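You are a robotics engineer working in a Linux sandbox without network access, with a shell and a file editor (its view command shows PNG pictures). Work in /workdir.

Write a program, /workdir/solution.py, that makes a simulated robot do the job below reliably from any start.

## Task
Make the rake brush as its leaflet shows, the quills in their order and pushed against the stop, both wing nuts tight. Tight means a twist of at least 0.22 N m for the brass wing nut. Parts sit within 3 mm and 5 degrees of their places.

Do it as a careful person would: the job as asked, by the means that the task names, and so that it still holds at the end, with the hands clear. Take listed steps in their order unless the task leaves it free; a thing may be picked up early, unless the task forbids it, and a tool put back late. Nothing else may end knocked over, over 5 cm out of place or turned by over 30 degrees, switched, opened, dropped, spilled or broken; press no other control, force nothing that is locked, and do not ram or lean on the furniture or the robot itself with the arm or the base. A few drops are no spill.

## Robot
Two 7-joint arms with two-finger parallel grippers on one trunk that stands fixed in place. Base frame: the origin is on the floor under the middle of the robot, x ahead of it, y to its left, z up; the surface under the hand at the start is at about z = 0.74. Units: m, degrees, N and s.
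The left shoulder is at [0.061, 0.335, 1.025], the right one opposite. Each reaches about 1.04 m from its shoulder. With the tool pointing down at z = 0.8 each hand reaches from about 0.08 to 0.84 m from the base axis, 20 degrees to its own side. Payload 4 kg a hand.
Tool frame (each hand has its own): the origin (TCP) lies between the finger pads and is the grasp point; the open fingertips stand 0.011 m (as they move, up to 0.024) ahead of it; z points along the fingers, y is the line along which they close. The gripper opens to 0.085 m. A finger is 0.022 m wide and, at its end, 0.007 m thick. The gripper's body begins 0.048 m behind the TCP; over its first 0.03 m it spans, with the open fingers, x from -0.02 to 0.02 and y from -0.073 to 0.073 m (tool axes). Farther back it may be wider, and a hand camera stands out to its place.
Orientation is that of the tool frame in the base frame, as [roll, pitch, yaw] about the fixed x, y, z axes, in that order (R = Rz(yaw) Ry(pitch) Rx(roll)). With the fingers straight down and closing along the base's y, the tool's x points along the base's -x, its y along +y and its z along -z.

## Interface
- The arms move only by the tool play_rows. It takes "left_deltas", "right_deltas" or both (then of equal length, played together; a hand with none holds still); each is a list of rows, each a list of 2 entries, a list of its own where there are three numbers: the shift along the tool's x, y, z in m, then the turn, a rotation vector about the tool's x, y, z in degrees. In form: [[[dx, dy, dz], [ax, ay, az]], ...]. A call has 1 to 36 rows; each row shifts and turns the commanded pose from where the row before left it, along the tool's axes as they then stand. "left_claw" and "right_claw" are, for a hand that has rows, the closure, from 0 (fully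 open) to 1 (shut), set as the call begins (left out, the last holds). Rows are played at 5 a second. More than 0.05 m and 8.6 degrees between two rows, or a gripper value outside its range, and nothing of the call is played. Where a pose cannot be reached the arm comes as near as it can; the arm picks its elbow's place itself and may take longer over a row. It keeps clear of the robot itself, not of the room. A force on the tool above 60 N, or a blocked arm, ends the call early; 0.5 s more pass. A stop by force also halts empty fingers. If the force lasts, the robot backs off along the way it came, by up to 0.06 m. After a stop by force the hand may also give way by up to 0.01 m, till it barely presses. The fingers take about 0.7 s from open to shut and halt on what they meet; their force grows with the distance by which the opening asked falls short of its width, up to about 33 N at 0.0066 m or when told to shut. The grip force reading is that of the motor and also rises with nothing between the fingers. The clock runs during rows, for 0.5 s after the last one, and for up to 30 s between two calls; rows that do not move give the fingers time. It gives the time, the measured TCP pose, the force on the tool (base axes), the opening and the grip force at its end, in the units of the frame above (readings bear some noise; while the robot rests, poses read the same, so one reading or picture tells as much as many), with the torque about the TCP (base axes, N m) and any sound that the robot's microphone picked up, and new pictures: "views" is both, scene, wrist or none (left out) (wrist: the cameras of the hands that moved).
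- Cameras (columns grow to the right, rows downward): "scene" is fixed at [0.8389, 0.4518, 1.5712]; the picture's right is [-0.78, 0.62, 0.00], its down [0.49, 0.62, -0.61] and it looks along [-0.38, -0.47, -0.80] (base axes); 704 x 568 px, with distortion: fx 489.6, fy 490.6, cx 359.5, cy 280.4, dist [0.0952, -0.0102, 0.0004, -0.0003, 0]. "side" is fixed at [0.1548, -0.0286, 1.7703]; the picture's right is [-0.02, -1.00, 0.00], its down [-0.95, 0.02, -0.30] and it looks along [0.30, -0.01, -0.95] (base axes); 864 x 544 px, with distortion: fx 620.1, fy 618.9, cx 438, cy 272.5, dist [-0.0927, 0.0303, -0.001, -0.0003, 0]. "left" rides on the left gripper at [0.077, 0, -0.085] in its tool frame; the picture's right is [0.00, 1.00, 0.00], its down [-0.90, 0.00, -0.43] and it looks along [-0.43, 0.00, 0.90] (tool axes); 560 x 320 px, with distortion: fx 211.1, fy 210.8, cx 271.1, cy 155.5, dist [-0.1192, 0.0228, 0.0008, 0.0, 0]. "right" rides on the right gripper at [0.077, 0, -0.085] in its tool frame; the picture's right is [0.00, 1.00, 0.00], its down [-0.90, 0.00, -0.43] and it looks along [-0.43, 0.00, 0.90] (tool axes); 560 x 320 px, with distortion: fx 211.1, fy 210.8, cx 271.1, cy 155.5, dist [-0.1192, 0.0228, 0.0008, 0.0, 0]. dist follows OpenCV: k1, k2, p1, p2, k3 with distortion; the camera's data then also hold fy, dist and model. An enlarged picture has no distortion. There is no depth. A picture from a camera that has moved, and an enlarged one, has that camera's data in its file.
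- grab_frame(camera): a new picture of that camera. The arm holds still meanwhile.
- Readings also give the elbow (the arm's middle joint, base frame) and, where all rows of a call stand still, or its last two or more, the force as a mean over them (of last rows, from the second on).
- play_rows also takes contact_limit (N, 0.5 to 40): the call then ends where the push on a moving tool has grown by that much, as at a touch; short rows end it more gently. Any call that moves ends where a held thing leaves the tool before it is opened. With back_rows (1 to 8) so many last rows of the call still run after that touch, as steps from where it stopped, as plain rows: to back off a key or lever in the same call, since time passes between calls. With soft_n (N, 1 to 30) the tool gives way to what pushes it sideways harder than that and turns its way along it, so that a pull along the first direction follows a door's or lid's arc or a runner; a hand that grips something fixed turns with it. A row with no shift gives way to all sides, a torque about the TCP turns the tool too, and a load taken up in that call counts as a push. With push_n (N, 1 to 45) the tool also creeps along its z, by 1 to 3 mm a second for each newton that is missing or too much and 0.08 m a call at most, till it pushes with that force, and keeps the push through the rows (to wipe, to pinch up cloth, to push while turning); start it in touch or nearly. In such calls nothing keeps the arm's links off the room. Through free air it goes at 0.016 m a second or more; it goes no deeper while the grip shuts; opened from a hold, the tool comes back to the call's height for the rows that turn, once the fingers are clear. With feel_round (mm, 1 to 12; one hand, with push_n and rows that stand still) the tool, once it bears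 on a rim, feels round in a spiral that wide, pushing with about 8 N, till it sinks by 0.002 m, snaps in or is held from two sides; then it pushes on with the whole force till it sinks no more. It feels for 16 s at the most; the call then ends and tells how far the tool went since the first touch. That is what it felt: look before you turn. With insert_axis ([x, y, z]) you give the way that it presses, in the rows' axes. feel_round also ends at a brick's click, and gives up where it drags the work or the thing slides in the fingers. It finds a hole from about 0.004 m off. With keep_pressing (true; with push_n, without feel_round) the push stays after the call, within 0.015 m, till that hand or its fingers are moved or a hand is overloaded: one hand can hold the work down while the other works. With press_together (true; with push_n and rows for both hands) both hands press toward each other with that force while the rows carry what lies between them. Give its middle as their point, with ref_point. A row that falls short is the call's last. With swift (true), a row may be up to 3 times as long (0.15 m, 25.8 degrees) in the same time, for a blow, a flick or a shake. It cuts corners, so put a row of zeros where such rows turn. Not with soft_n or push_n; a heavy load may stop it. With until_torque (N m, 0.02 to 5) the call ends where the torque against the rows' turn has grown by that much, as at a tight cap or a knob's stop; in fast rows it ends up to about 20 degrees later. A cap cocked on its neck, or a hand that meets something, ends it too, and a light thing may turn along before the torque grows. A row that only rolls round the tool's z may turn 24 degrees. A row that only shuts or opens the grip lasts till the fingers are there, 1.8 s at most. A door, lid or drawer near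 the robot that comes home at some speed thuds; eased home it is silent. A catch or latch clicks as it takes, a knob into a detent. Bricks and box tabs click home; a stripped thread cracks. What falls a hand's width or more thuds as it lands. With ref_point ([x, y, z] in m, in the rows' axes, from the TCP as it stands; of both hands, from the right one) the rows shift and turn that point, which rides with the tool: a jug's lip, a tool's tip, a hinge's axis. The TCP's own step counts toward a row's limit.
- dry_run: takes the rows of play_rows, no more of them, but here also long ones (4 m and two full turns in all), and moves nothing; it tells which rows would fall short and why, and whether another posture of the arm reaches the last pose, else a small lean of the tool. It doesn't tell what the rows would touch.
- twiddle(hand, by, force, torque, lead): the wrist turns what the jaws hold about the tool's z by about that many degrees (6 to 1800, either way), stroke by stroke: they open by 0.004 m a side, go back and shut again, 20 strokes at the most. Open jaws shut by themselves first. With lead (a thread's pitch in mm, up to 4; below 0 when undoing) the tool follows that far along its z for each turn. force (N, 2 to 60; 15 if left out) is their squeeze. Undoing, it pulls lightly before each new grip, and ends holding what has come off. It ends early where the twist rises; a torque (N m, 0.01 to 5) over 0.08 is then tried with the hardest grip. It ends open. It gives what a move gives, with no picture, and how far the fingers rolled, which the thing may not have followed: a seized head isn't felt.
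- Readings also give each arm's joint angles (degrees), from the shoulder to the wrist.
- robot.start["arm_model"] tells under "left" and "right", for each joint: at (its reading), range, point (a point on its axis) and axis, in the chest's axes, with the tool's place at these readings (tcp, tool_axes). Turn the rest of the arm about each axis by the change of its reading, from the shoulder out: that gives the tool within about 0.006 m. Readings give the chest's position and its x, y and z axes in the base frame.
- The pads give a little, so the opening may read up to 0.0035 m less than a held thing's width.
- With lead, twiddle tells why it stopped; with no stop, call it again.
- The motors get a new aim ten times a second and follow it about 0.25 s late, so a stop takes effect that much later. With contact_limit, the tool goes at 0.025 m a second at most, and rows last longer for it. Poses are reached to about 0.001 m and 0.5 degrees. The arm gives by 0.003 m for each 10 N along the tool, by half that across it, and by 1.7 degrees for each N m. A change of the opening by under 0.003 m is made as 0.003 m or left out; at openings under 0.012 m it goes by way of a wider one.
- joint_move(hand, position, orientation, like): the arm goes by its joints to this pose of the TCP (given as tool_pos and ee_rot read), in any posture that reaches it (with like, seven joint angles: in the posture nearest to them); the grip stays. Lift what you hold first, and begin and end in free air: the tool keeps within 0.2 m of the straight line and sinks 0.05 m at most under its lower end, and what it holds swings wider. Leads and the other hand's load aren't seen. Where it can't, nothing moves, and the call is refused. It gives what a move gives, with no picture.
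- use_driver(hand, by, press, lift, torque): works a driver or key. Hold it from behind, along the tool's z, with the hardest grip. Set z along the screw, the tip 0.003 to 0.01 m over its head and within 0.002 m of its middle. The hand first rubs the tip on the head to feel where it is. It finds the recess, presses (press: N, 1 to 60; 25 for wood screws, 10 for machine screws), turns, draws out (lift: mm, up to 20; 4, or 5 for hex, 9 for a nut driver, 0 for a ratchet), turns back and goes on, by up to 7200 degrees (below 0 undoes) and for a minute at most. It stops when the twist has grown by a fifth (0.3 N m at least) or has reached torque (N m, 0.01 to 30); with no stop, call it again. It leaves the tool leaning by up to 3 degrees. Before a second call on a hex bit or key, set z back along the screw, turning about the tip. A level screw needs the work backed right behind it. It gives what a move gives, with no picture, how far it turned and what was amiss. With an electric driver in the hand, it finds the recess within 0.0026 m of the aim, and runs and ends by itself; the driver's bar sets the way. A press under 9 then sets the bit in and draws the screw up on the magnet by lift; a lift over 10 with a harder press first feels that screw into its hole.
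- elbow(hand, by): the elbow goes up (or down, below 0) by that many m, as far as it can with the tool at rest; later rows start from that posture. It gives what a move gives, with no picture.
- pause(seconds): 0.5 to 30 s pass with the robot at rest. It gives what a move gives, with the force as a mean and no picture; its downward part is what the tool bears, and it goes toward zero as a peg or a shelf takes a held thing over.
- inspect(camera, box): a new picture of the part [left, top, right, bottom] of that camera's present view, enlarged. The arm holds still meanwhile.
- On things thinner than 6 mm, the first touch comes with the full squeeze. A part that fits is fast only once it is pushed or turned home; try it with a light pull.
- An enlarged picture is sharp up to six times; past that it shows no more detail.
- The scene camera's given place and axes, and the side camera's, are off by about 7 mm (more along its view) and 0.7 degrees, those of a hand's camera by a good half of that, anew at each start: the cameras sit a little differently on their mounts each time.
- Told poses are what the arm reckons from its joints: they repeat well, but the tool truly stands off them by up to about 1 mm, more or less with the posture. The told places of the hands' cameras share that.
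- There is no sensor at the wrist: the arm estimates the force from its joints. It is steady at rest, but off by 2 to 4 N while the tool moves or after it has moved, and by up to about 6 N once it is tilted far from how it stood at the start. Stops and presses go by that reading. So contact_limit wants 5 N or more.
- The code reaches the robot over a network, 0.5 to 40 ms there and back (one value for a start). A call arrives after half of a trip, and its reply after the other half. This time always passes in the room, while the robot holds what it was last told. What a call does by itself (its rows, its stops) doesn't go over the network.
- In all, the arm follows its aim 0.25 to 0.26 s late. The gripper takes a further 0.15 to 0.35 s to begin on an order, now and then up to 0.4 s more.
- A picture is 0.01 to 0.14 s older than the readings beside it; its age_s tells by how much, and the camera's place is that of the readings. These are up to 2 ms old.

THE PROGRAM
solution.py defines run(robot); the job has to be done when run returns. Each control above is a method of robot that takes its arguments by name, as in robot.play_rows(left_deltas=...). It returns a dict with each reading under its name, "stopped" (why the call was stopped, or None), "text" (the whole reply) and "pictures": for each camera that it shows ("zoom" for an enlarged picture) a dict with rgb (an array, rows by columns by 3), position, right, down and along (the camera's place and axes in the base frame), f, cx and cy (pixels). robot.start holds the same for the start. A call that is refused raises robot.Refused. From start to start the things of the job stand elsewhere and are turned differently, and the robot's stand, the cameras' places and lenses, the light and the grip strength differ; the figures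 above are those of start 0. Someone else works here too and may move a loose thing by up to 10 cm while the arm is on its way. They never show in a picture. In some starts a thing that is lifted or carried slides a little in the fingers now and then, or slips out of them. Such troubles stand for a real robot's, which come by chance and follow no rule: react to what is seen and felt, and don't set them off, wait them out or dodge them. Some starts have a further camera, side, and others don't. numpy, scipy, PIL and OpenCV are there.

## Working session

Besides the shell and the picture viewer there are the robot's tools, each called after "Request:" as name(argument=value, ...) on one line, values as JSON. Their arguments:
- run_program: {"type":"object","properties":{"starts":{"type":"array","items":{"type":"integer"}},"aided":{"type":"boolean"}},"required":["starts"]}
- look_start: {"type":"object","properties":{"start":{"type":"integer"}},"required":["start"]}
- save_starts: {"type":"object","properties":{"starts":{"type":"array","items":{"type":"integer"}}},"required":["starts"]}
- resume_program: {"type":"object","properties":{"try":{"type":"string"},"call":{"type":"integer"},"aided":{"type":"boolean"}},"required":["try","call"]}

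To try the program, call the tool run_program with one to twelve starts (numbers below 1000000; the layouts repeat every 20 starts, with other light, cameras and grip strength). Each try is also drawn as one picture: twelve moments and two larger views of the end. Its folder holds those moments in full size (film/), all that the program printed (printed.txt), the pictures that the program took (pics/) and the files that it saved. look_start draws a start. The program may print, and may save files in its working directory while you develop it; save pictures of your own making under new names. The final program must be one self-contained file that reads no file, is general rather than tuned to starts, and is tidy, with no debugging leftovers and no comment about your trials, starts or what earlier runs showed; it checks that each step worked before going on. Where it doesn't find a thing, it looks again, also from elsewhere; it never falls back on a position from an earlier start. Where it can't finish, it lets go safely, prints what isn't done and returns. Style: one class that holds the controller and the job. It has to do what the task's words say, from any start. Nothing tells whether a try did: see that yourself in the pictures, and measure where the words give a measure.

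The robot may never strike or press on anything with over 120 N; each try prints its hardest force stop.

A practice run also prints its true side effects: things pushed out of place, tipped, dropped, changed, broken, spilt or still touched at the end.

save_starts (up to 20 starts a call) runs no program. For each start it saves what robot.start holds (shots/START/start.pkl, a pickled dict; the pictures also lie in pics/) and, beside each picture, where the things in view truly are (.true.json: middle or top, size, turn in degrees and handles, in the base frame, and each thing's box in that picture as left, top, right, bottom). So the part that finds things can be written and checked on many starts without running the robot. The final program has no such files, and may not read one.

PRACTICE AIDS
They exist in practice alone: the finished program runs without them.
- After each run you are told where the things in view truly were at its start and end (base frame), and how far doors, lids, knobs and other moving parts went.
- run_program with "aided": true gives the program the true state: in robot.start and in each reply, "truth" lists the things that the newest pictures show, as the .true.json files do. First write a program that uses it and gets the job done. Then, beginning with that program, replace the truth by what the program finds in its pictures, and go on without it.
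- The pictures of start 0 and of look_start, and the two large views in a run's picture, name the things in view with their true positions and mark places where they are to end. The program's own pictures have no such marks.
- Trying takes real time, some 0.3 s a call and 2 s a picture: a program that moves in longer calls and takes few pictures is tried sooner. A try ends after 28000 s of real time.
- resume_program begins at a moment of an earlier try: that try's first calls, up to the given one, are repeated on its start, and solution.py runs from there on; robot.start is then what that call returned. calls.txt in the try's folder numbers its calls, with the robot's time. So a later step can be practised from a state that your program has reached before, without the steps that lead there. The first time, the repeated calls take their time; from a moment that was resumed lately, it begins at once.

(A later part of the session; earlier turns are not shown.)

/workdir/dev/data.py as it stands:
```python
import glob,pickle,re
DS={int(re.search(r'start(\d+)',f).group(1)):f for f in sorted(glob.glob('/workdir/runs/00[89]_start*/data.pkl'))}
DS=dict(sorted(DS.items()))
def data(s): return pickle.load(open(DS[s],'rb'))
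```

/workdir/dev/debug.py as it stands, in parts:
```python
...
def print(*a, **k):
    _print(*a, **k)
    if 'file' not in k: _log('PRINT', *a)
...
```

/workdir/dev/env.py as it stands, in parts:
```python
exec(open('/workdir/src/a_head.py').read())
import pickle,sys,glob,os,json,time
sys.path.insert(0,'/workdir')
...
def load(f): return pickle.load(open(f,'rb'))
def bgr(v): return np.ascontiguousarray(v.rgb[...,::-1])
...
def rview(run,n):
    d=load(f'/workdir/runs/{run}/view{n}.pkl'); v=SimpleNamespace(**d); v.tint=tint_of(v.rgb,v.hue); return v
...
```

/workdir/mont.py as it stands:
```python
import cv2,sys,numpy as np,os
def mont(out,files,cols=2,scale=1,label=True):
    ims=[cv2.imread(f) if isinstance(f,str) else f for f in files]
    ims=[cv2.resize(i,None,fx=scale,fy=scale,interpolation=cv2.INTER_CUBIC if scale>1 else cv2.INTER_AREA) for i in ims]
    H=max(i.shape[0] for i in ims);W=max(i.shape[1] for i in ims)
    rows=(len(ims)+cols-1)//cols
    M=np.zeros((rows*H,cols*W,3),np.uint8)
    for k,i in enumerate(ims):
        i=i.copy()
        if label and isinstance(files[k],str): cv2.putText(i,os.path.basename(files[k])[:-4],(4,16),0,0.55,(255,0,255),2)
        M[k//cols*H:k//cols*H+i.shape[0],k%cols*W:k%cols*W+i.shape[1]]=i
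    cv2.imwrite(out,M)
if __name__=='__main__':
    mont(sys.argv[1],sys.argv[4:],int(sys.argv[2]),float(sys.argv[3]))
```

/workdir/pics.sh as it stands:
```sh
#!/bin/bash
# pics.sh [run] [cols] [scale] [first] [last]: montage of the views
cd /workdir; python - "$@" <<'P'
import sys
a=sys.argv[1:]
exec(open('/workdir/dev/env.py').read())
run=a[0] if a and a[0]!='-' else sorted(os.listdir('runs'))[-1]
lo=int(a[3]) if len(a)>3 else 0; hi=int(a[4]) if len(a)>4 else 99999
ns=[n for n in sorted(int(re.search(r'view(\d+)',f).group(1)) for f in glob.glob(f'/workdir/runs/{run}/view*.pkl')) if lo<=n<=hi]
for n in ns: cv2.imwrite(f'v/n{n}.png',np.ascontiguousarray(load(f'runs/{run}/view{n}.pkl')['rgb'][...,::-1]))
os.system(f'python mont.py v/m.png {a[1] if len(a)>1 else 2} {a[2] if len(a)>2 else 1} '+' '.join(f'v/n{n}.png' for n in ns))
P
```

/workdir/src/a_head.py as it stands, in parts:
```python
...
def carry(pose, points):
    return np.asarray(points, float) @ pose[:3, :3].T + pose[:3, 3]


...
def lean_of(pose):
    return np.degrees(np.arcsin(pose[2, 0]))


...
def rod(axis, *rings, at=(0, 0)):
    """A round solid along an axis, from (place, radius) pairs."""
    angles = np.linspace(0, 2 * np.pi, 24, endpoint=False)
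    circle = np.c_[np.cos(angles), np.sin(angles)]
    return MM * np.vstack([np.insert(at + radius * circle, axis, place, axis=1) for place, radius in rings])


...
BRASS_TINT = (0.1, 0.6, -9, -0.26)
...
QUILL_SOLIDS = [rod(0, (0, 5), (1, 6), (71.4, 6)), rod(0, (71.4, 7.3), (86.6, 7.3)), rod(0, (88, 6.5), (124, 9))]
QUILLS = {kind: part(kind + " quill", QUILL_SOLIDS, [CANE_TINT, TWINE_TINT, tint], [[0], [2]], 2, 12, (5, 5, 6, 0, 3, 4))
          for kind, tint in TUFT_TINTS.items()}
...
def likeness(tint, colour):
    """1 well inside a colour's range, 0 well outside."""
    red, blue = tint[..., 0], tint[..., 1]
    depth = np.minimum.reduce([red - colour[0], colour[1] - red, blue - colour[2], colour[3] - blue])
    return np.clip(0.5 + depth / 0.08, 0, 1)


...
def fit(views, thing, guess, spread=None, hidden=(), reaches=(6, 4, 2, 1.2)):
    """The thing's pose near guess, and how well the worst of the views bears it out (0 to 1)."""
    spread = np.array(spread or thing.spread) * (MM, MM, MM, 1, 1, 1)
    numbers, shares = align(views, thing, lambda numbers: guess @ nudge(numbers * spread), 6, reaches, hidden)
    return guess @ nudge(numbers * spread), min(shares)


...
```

```bash
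cd /workdir && awk '/^\[105\]/,/^\[108\]/' runs/028_start13/text.txt | grep -v -E "^left|chest" | cut -c1-250
```

```text
[105] play_rows {'right_deltas': 5, 'contact_limit': 12} 
 clock: 183.5
right_tool_pos: [0.3465, -0.2379, 0.7745]
right_ee_rot: [-179.8, 0.1, -91.1]
right_force: [-0.5, 1.5, 0.0]
right_ft_torque: [-0.11, -0.05, -0.03]
right_opening: 0.0224
right_grasp_force: 0.0
right_joint angles: [29.3, 31.0, 15.5, 134.1, -27.2, 17.4, -81.0]
right_elbow: [0.2528, -0.2281, 1.3851]
right joints allow a turn about the tool's z of: [140.0, -360.0]
[106] play_rows {'right_deltas': 1, 'right_claw': 1.0} 
 clock: 184.6
right_tool_pos: [0.3481, -0.2376, 0.7812]
right_ee_rot: [-179.5, 0.2, -91.2]
right_force: [-2.3, -1.2, 16.2]
right_mean force: [-1.01, 0.67, 5.38]
right_ft_torque: [0.17, -0.22, -0.15]
right_opening: 0.0
right_grasp_force: 25.7
right_joint angles: [30.0, 30.0, 16.5, 133.8, -26.5, 18.6, -81.5]
right_elbow: [0.2459, -0.2291, 1.388]
right joints allow a turn about the tool's z of: [140.0, -360.0]
[107] play_rows {'right_deltas': 1, 'right_claw': 0.8117647058823529} 
 clock: 186.3
right_tool_pos: [0.3482, -0.2375, 0.7809]
right_ee_rot: [-179.5, 0.1, -91.2]
right_force: [-1.4, 0.1, -0.2]
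right_mean force: [-1.42, -0.25, 0.7]
right_ft_torque: [0.21, -0.22, -0.11]
right_opening: 0.016
right_grasp_force: 0.1
right_joint angles: [30.1, 30.0, 16.5, 133.8, -26.6, 18.5, -81.5]
right_elbow: [0.2459, -0.2291, 1.388]
right joints allow a turn about the tool's z of: [140.0, -360.0]
[108] play_rows {'right_deltas': 3} 
```

```bash
cd /workdir && cat > dev/t20.py <<'E'
exec(open('/workdir/dev/env.py').read())
run='028_start5'
print(sorted(int(re.search(r'state(\d+)',f).group(1)) for f in glob.glob(f'runs/{run}/state*.pkl')))
E
sed -i 's/^import pickle,sys/import re,pickle,sys/' dev/env.py; python dev/t20.py; ./pics.sh 028_start5 4 0.75 376 401
```

```text
[0, 28, 44, 55, 68, 82, 93, 108, 122, 136, 150, 164, 178, 192, 205, 218, 235, 246, 259, 276, 282, 300, 321, 342, 350, 368, 391, 401, 422, 438, 459, 481, 502, 520, 541, 551, 570, 599, 620, 646]
```

View /workdir/v/m.png

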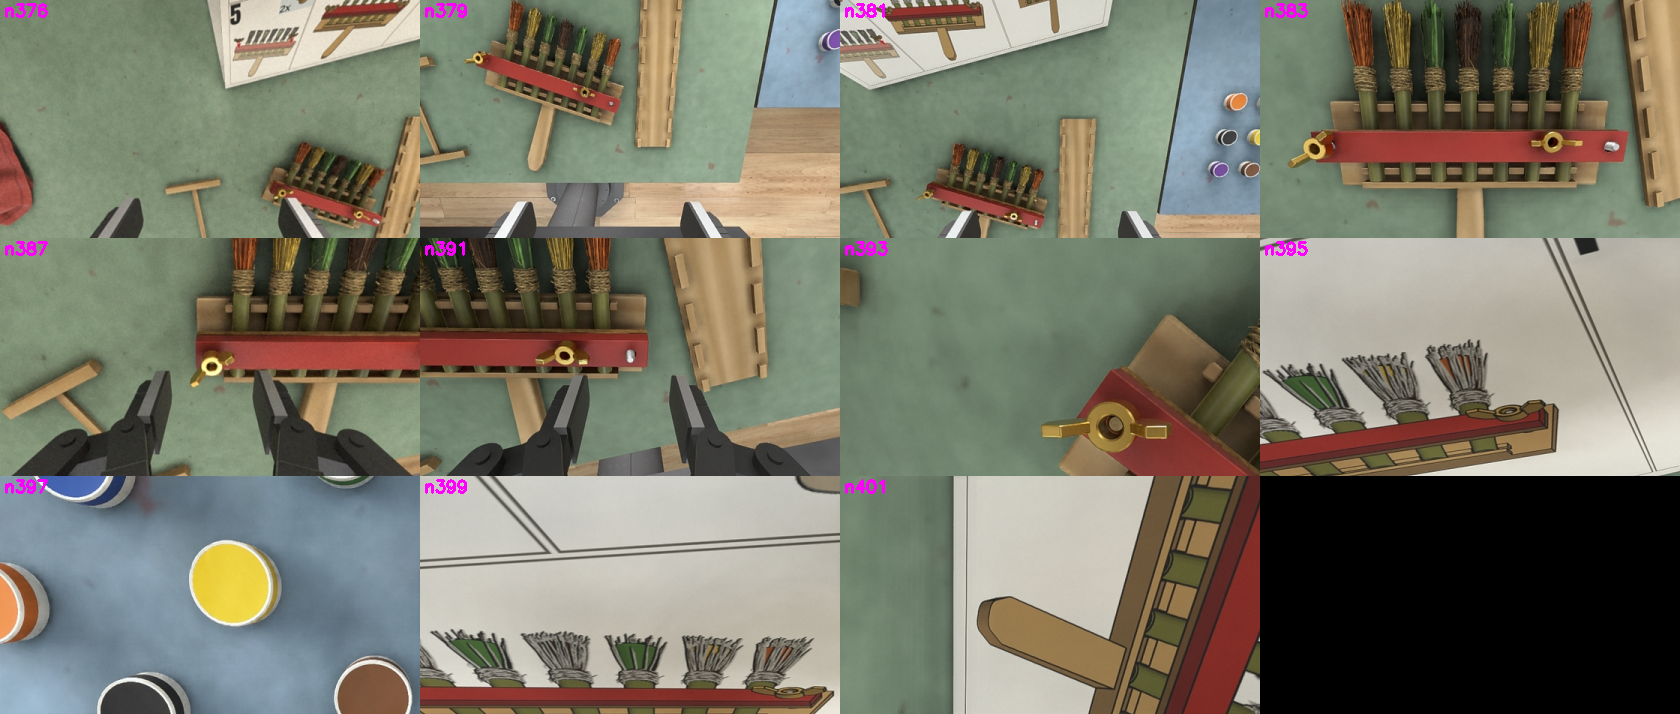

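```bash
cd /workdir && cat > dev/t20.py <<'E'
exec(open('/workdir/dev/env.py').read())
ims=[]
for run,n in (('028_start5',383),('028_start24',None),('028_start14',None),('028_start13',None),('028_start28',None),('027_start12',None)):
    if n is None: n=max(int(re.search(r'view(\d+)',f).group(1)) for f in glob.glob(f'runs/{run}/view*.pkl'))
    v=rview(run,n)
    a=(likeness(v.tint,BRASS_TINT)*255).astype(np.uint8); b=(np.clip((-v.tint[...,1])/1.5,0,1)*255).astype(np.uint8)
    ims.append(np.hstack([bgr(v),np.dstack([a]*3),cv2.applyColorMap(b,cv2.COLORMAP_JET)])[20:290])
cv2.imwrite('v/m.png',cv2.resize(np.vstack(ims),None,fx=.85,fy=.85,interpolation=cv2.INTER_AREA))
E
python dev/t20.py
```

```text
(no output)
```

View /workdir/v/m.png

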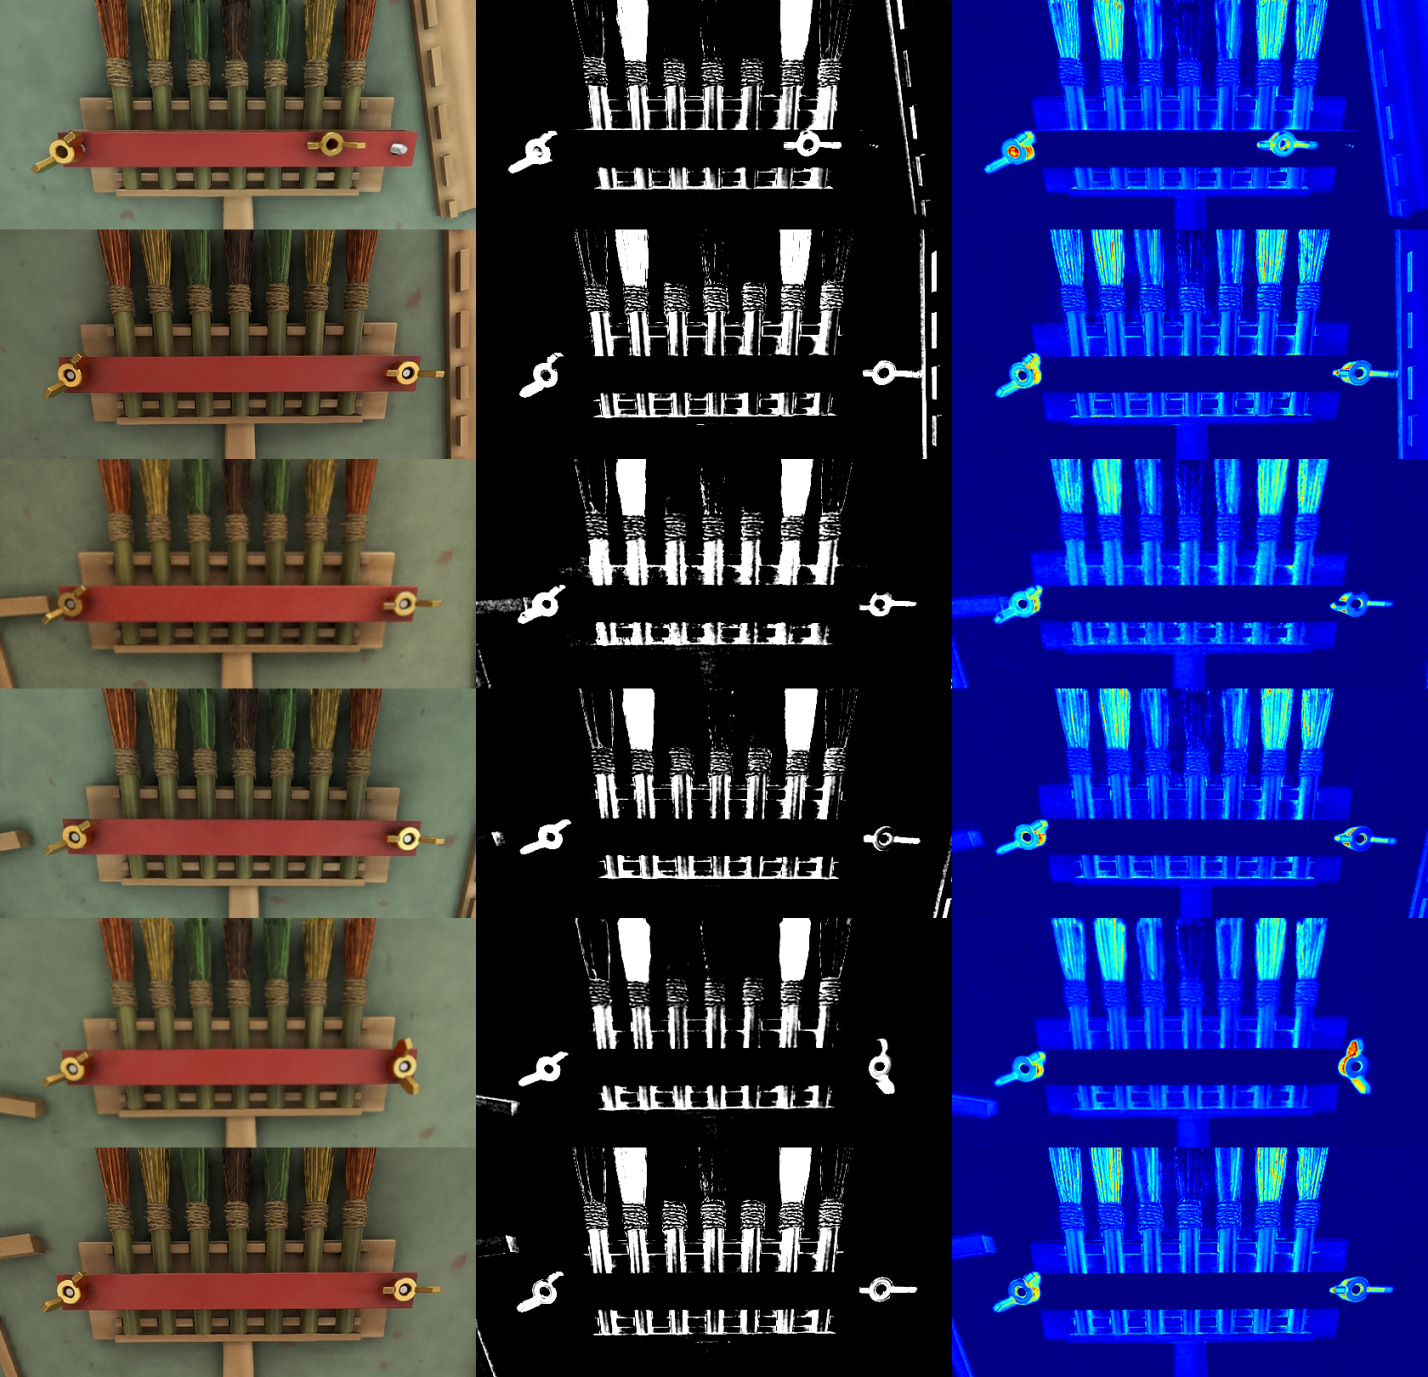

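```bash
cd /workdir && cp -r src src_028 && grep -h -A1 -B3 "== stand_nut" runs/02[3478]_*/log.txt | grep opening | awk '{print $NF}' | sort -n | uniq -c | tr '\n' ';'; echo; cat > dev/t21.py <<'E'
exec(open('/workdir/dev/env.py').read())
for run in ('028_start1','028_start7','028_start16','028_start2','028_start12','028_start5','028_start24'):
    fits=load(f'runs/{run}/fits.pkl'); seen=0
    for ns,name,guess,a,k,pose,share in fits:
        if len(ns)==2 and 'quill' in name and (abs(pose[2,3]-.752)>.0025 or run.endswith('24') and seen<3) and seen<4:
            seen+=1
            vs=[rview(run,n) for n in ns]; q=QUILLS[name.split()[0]]
            p2,s2=fit(vs,q,pose,*a,**k); p3,s3=fit(vs,q,p2,*a,**k)
            mid=carry(pose,(.064,0,0))
            t=min([t for t in vs[1].truth if 'quill' in t['name'] and 'rest' not in t['name']],key=lambda t:np.linalg.norm(np.array(t['centre'])-mid))
            f=lambda p,s:'z %.1f lean %.1f s %.2f'%((carry(p,(.064,0,0))[2]-.74)*1e3,lean_of(p),s)
            print(run,ns,'|',f(pose,share),'|',f(p2,s2),'|',f(p3,s3),'| truth z %.0f tilt'%((t['centre'][2]-.74)*1e3),90-t['tilt'])
E
python dev/t21.py
```

```text
      1 3.2;      1 3.5;      1 3.6;      1 13.6;      3 15.9;      1 26.0;      3 33.6;      1 33.9;      5 34.0;      2 34.1;      1 45.5;      5 46.4;      4 46.5;
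028_start1 [96, 98] | z 22.3 lean -6.5 s 0.90 | z 21.9 lean -8.0 s 0.92 | z 21.9 lean -8.2 s 0.92 | truth z 20 tilt -9
028_start1 [125, 127] | z 21.4 lean -4.7 s 0.90 | z 21.0 lean -5.6 s 0.88 | z 20.9 lean -5.7 s 0.88 | truth z 18 tilt -8
028_start1 [152, 154] | z 19.9 lean -5.0 s 0.84 | z 19.8 lean -6.2 s 0.88 | z 19.7 lean -6.4 s 0.89 | truth z 18 tilt -8
028_start1 [177, 179] | z 20.5 lean -5.1 s 0.89 | z 20.1 lean -6.3 s 0.92 | z 20.0 lean -6.5 s 0.92 | truth z 18 tilt -8
028_start7 [70, 72] | z 20.4 lean -2.6 s 0.67 | z 20.1 lean -4.4 s 0.72 | z 20.1 lean -4.9 s 0.74 | truth z 19 tilt -8
028_start7 [96, 98] | z 19.9 lean -5.2 s 0.90 | z 19.6 lean -6.3 s 0.92 | z 19.7 lean -6.3 s 0.90 | truth z 18 tilt -8
028_start7 [120, 122] | z 19.4 lean -5.1 s 0.86 | z 19.1 lean -6.6 s 0.89 | z 19.0 lean -6.7 s 0.87 | truth z 18 tilt -8
028_start7 [143, 145] | z 19.7 lean -4.7 s 0.89 | z 19.4 lean -5.8 s 0.88 | z 19.3 lean -5.9 s 0.88 | truth z 18 tilt -8
028_start16 [56, 58] | z 17.7 lean 0.8 s 0.94 | z 17.8 lean 0.7 s 0.95 | z 17.8 lean 0.8 s 0.95 | truth z 16 tilt 0
028_start16 [76, 78] | z 17.5 lean 1.0 s 0.96 | z 17.6 lean 1.1 s 0.95 | z 17.6 lean 1.1 s 0.95 | truth z 16 tilt 0
028_start16 [108, 110] | z 17.4 lean 0.5 s 0.92 | z 17.4 lean 0.3 s 0.91 | z 17.4 lean 0.2 s 0.92 | truth z 16 tilt 0
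028_start16 [127, 129] | z 15.8 lean 0.4 s 0.97 | z 15.8 lean 0.3 s 0.97 | z 15.8 lean 0.3 s 0.97 | truth z 16 tilt 0
028_start2 [99, 101] | z 22.4 lean -3.8 s 0.81 | z 22.1 lean -4.6 s 0.80 | z 22.1 lean -4.6 s 0.81 | truth z 19 tilt -7
028_start2 [119, 121] | z 21.4 lean -3.9 s 0.80 | z 20.8 lean -4.9 s 0.80 | z 20.7 lean -5.2 s 0.80 | truth z 19 tilt -7
028_start2 [137, 139] | z 21.3 lean -4.0 s 0.80 | z 20.7 lean -5.5 s 0.78 | z 20.6 lean -5.7 s 0.78 | truth z 19 tilt -7
028_start2 [153, 155] | z 21.8 lean -3.9 s 0.81 | z 21.4 lean -4.9 s 0.79 | z 21.3 lean -5.2 s 0.77 | truth z 19 tilt -7
028_start12 [72, 74] | z 15.0 lean 7.8 s 0.89 | z 15.5 lean 8.9 s 0.90 | z 15.5 lean 9.0 s 0.92 | truth z 15 tilt 8
028_start12 [101, 103] | z 17.6 lean 1.2 s 0.95 | z 17.7 lean 1.4 s 0.96 | z 17.7 lean 1.4 s 0.96 | truth z 16 tilt 0
028_start12 [185, 187] | z 14.4 lean 7.1 s 0.98 | z 14.7 lean 7.7 s 0.99 | z 14.7 lean 7.7 s 0.99 | truth z 14 tilt 7
028_start12 [214, 216] | z 18.1 lean 1.0 s 0.97 | z 18.2 lean 1.1 s 0.96 | z 18.2 lean 1.1 s 0.97 | truth z 16 tilt 0
028_start5 [70, 72] | z 18.8 lean 2.9 s 0.67 | z 18.9 lean 3.2 s 0.65 | z 19.0 lean 3.3 s 0.67 | truth z 18 tilt 2
028_start5 [110, 112] | z 16.9 lean 0.8 s 0.95 | z 17.0 lean 0.9 s 0.95 | z 17.0 lean 0.9 s 0.95 | truth z 16 tilt 0
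028_start24 [32, 34] | z 14.4 lean 1.3 s 0.91 | z 14.4 lean 1.3 s 0.91 | z 14.4 lean 1.3 s 0.92 | truth z 12 tilt 0
028_start24 [46, 48] | z 14.1 lean 1.5 s 0.95 | z 14.1 lean 1.6 s 0.93 | z 14.1 lean 1.6 s 0.95 | truth z 12 tilt 0
028_start24 [60, 62] | z 13.8 lean 1.0 s 0.90 | z 14.1 lean 1.4 s 0.90 | z 14.0 lean 1.4 s 0.90 | truth z 12 tilt 0
```

```bash
cd /workdir && cat > dev/t22.py <<'E'
exec(open('/workdir/dev/env.py').read())
from multiprocessing import Pool
cases=[]
for run in ('028_start1','028_start7','028_start16','028_start2','028_start12','028_start5','028_start24','028_start28','028_start14','028_start13','027_start17','027_start18','027_start3'):
    fits=load(f'runs/{run}/fits.pkl'); seen=0
    for ns,name,guess,a,k,pose,share in fits:
        if len(ns)==2 and 'quill' in name and seen<6:
            seen+=1; cases.append((run,ns,name,guess,pose))
VAR={'now':(6,7.3,71.4,86.6,(5,5,6,0,3,4)),'wide':(6,7.3,71.4,86.6,(5,5,10,0,8,4)),'b7.5':(6,7.5,71.4,86.6,(5,5,10,0,8,4)),'b7.7':(6,7.7,71.4,86.6,(5,5,10,0,8,4)),'b7.5long':(6,7.5,71.4,87.6,(5,5,10,0,8,4)),'b7.5 72':(6,7.5,72,87.6,(5,5,10,0,8,4)),'c6.1':(6.1,7.6,71.4,86.6,(5,5,10,0,8,4))}
def one(c):
    run,ns,name,guess,pose=c
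    vs=[rview(run,n) for n in ns]; q=QUILLS[name.split()[0]]; mid=carry(pose,(.064,0,0))
    t=min([t for t in vs[1].truth if 'quill' in t['name'] and 'rest' not in t['name']],key=lambda t:np.linalg.norm(np.array(t['centre'])-mid))
    out=[]
    for rc,rb,b0,b1,sp in VAR.values():
        q.solids=[rod(0,(0,rc-1),(1,rc),(b0,rc)),rod(0,(b0,rb),(b1,rb)),QUILL_SOLIDS[2]]
        p,s=fit(vs,q,guess,sp)
        out.append(((carry(p,(.064,0,0))[2]-t['centre'][2])*1e3,lean_of(p)-(90-t['tilt']),s,90-t['tilt']))
    return out
R=np.array(Pool(8).map(one,cases))
for i,k in enumerate(VAR):
    r=R[:,i]; m=np.abs(r[:,3])<3
    print('%-9s level n%d dz %.1f±%.1f dlean %.1f±%.1f s %.2f | tilted n%d dz %.1f±%.1f dlean %.1f±%.1f s %.2f'%(k,m.sum(),r[m,0].mean(),r[m,0].std(),r[m,1].mean(),r[m,1].std(),r[m,2].mean(),(~m).sum(),r[~m,0].mean(),r[~m,0].std(),r[~m,1].mean(),r[~m,1].std(),r[~m,2].mean()))
E
OMP_NUM_THREADS=1 python dev/t22.py
```

```text
now       level n65 dz 1.1±1.0 dlean 1.0±0.4 s 0.90 | tilted n13 dz 2.1±0.9 dlean 3.0±1.1 s 0.83
wide      level n65 dz 1.2±1.0 dlean 1.1±0.5 s 0.90 | tilted n13 dz 1.8±0.8 dlean 2.1±0.7 s 0.84
b7.5      level n65 dz 1.0±1.0 dlean 0.9±0.5 s 0.90 | tilted n13 dz 1.7±0.9 dlean 1.9±0.7 s 0.84
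b7.7      level n65 dz 0.9±1.0 dlean 0.8±0.5 s 0.89 | tilted n13 dz 1.6±0.8 dlean 1.9±0.7 s 0.84
b7.5long  level n65 dz 1.1±1.0 dlean 1.0±0.5 s 0.88 | tilted n13 dz 1.7±0.8 dlean 2.0±0.7 s 0.83
b7.5 72   level n65 dz 1.1±1.0 dlean 1.4±0.5 s 0.88 | tilted n13 dz 1.8±0.9 dlean 2.5±0.8 s 0.84
c6.1      level n65 dz 0.8±1.0 dlean 0.9±0.5 s 0.88 | tilted n13 dz 1.6±0.9 dlean 1.9±0.7 s 0.84
```

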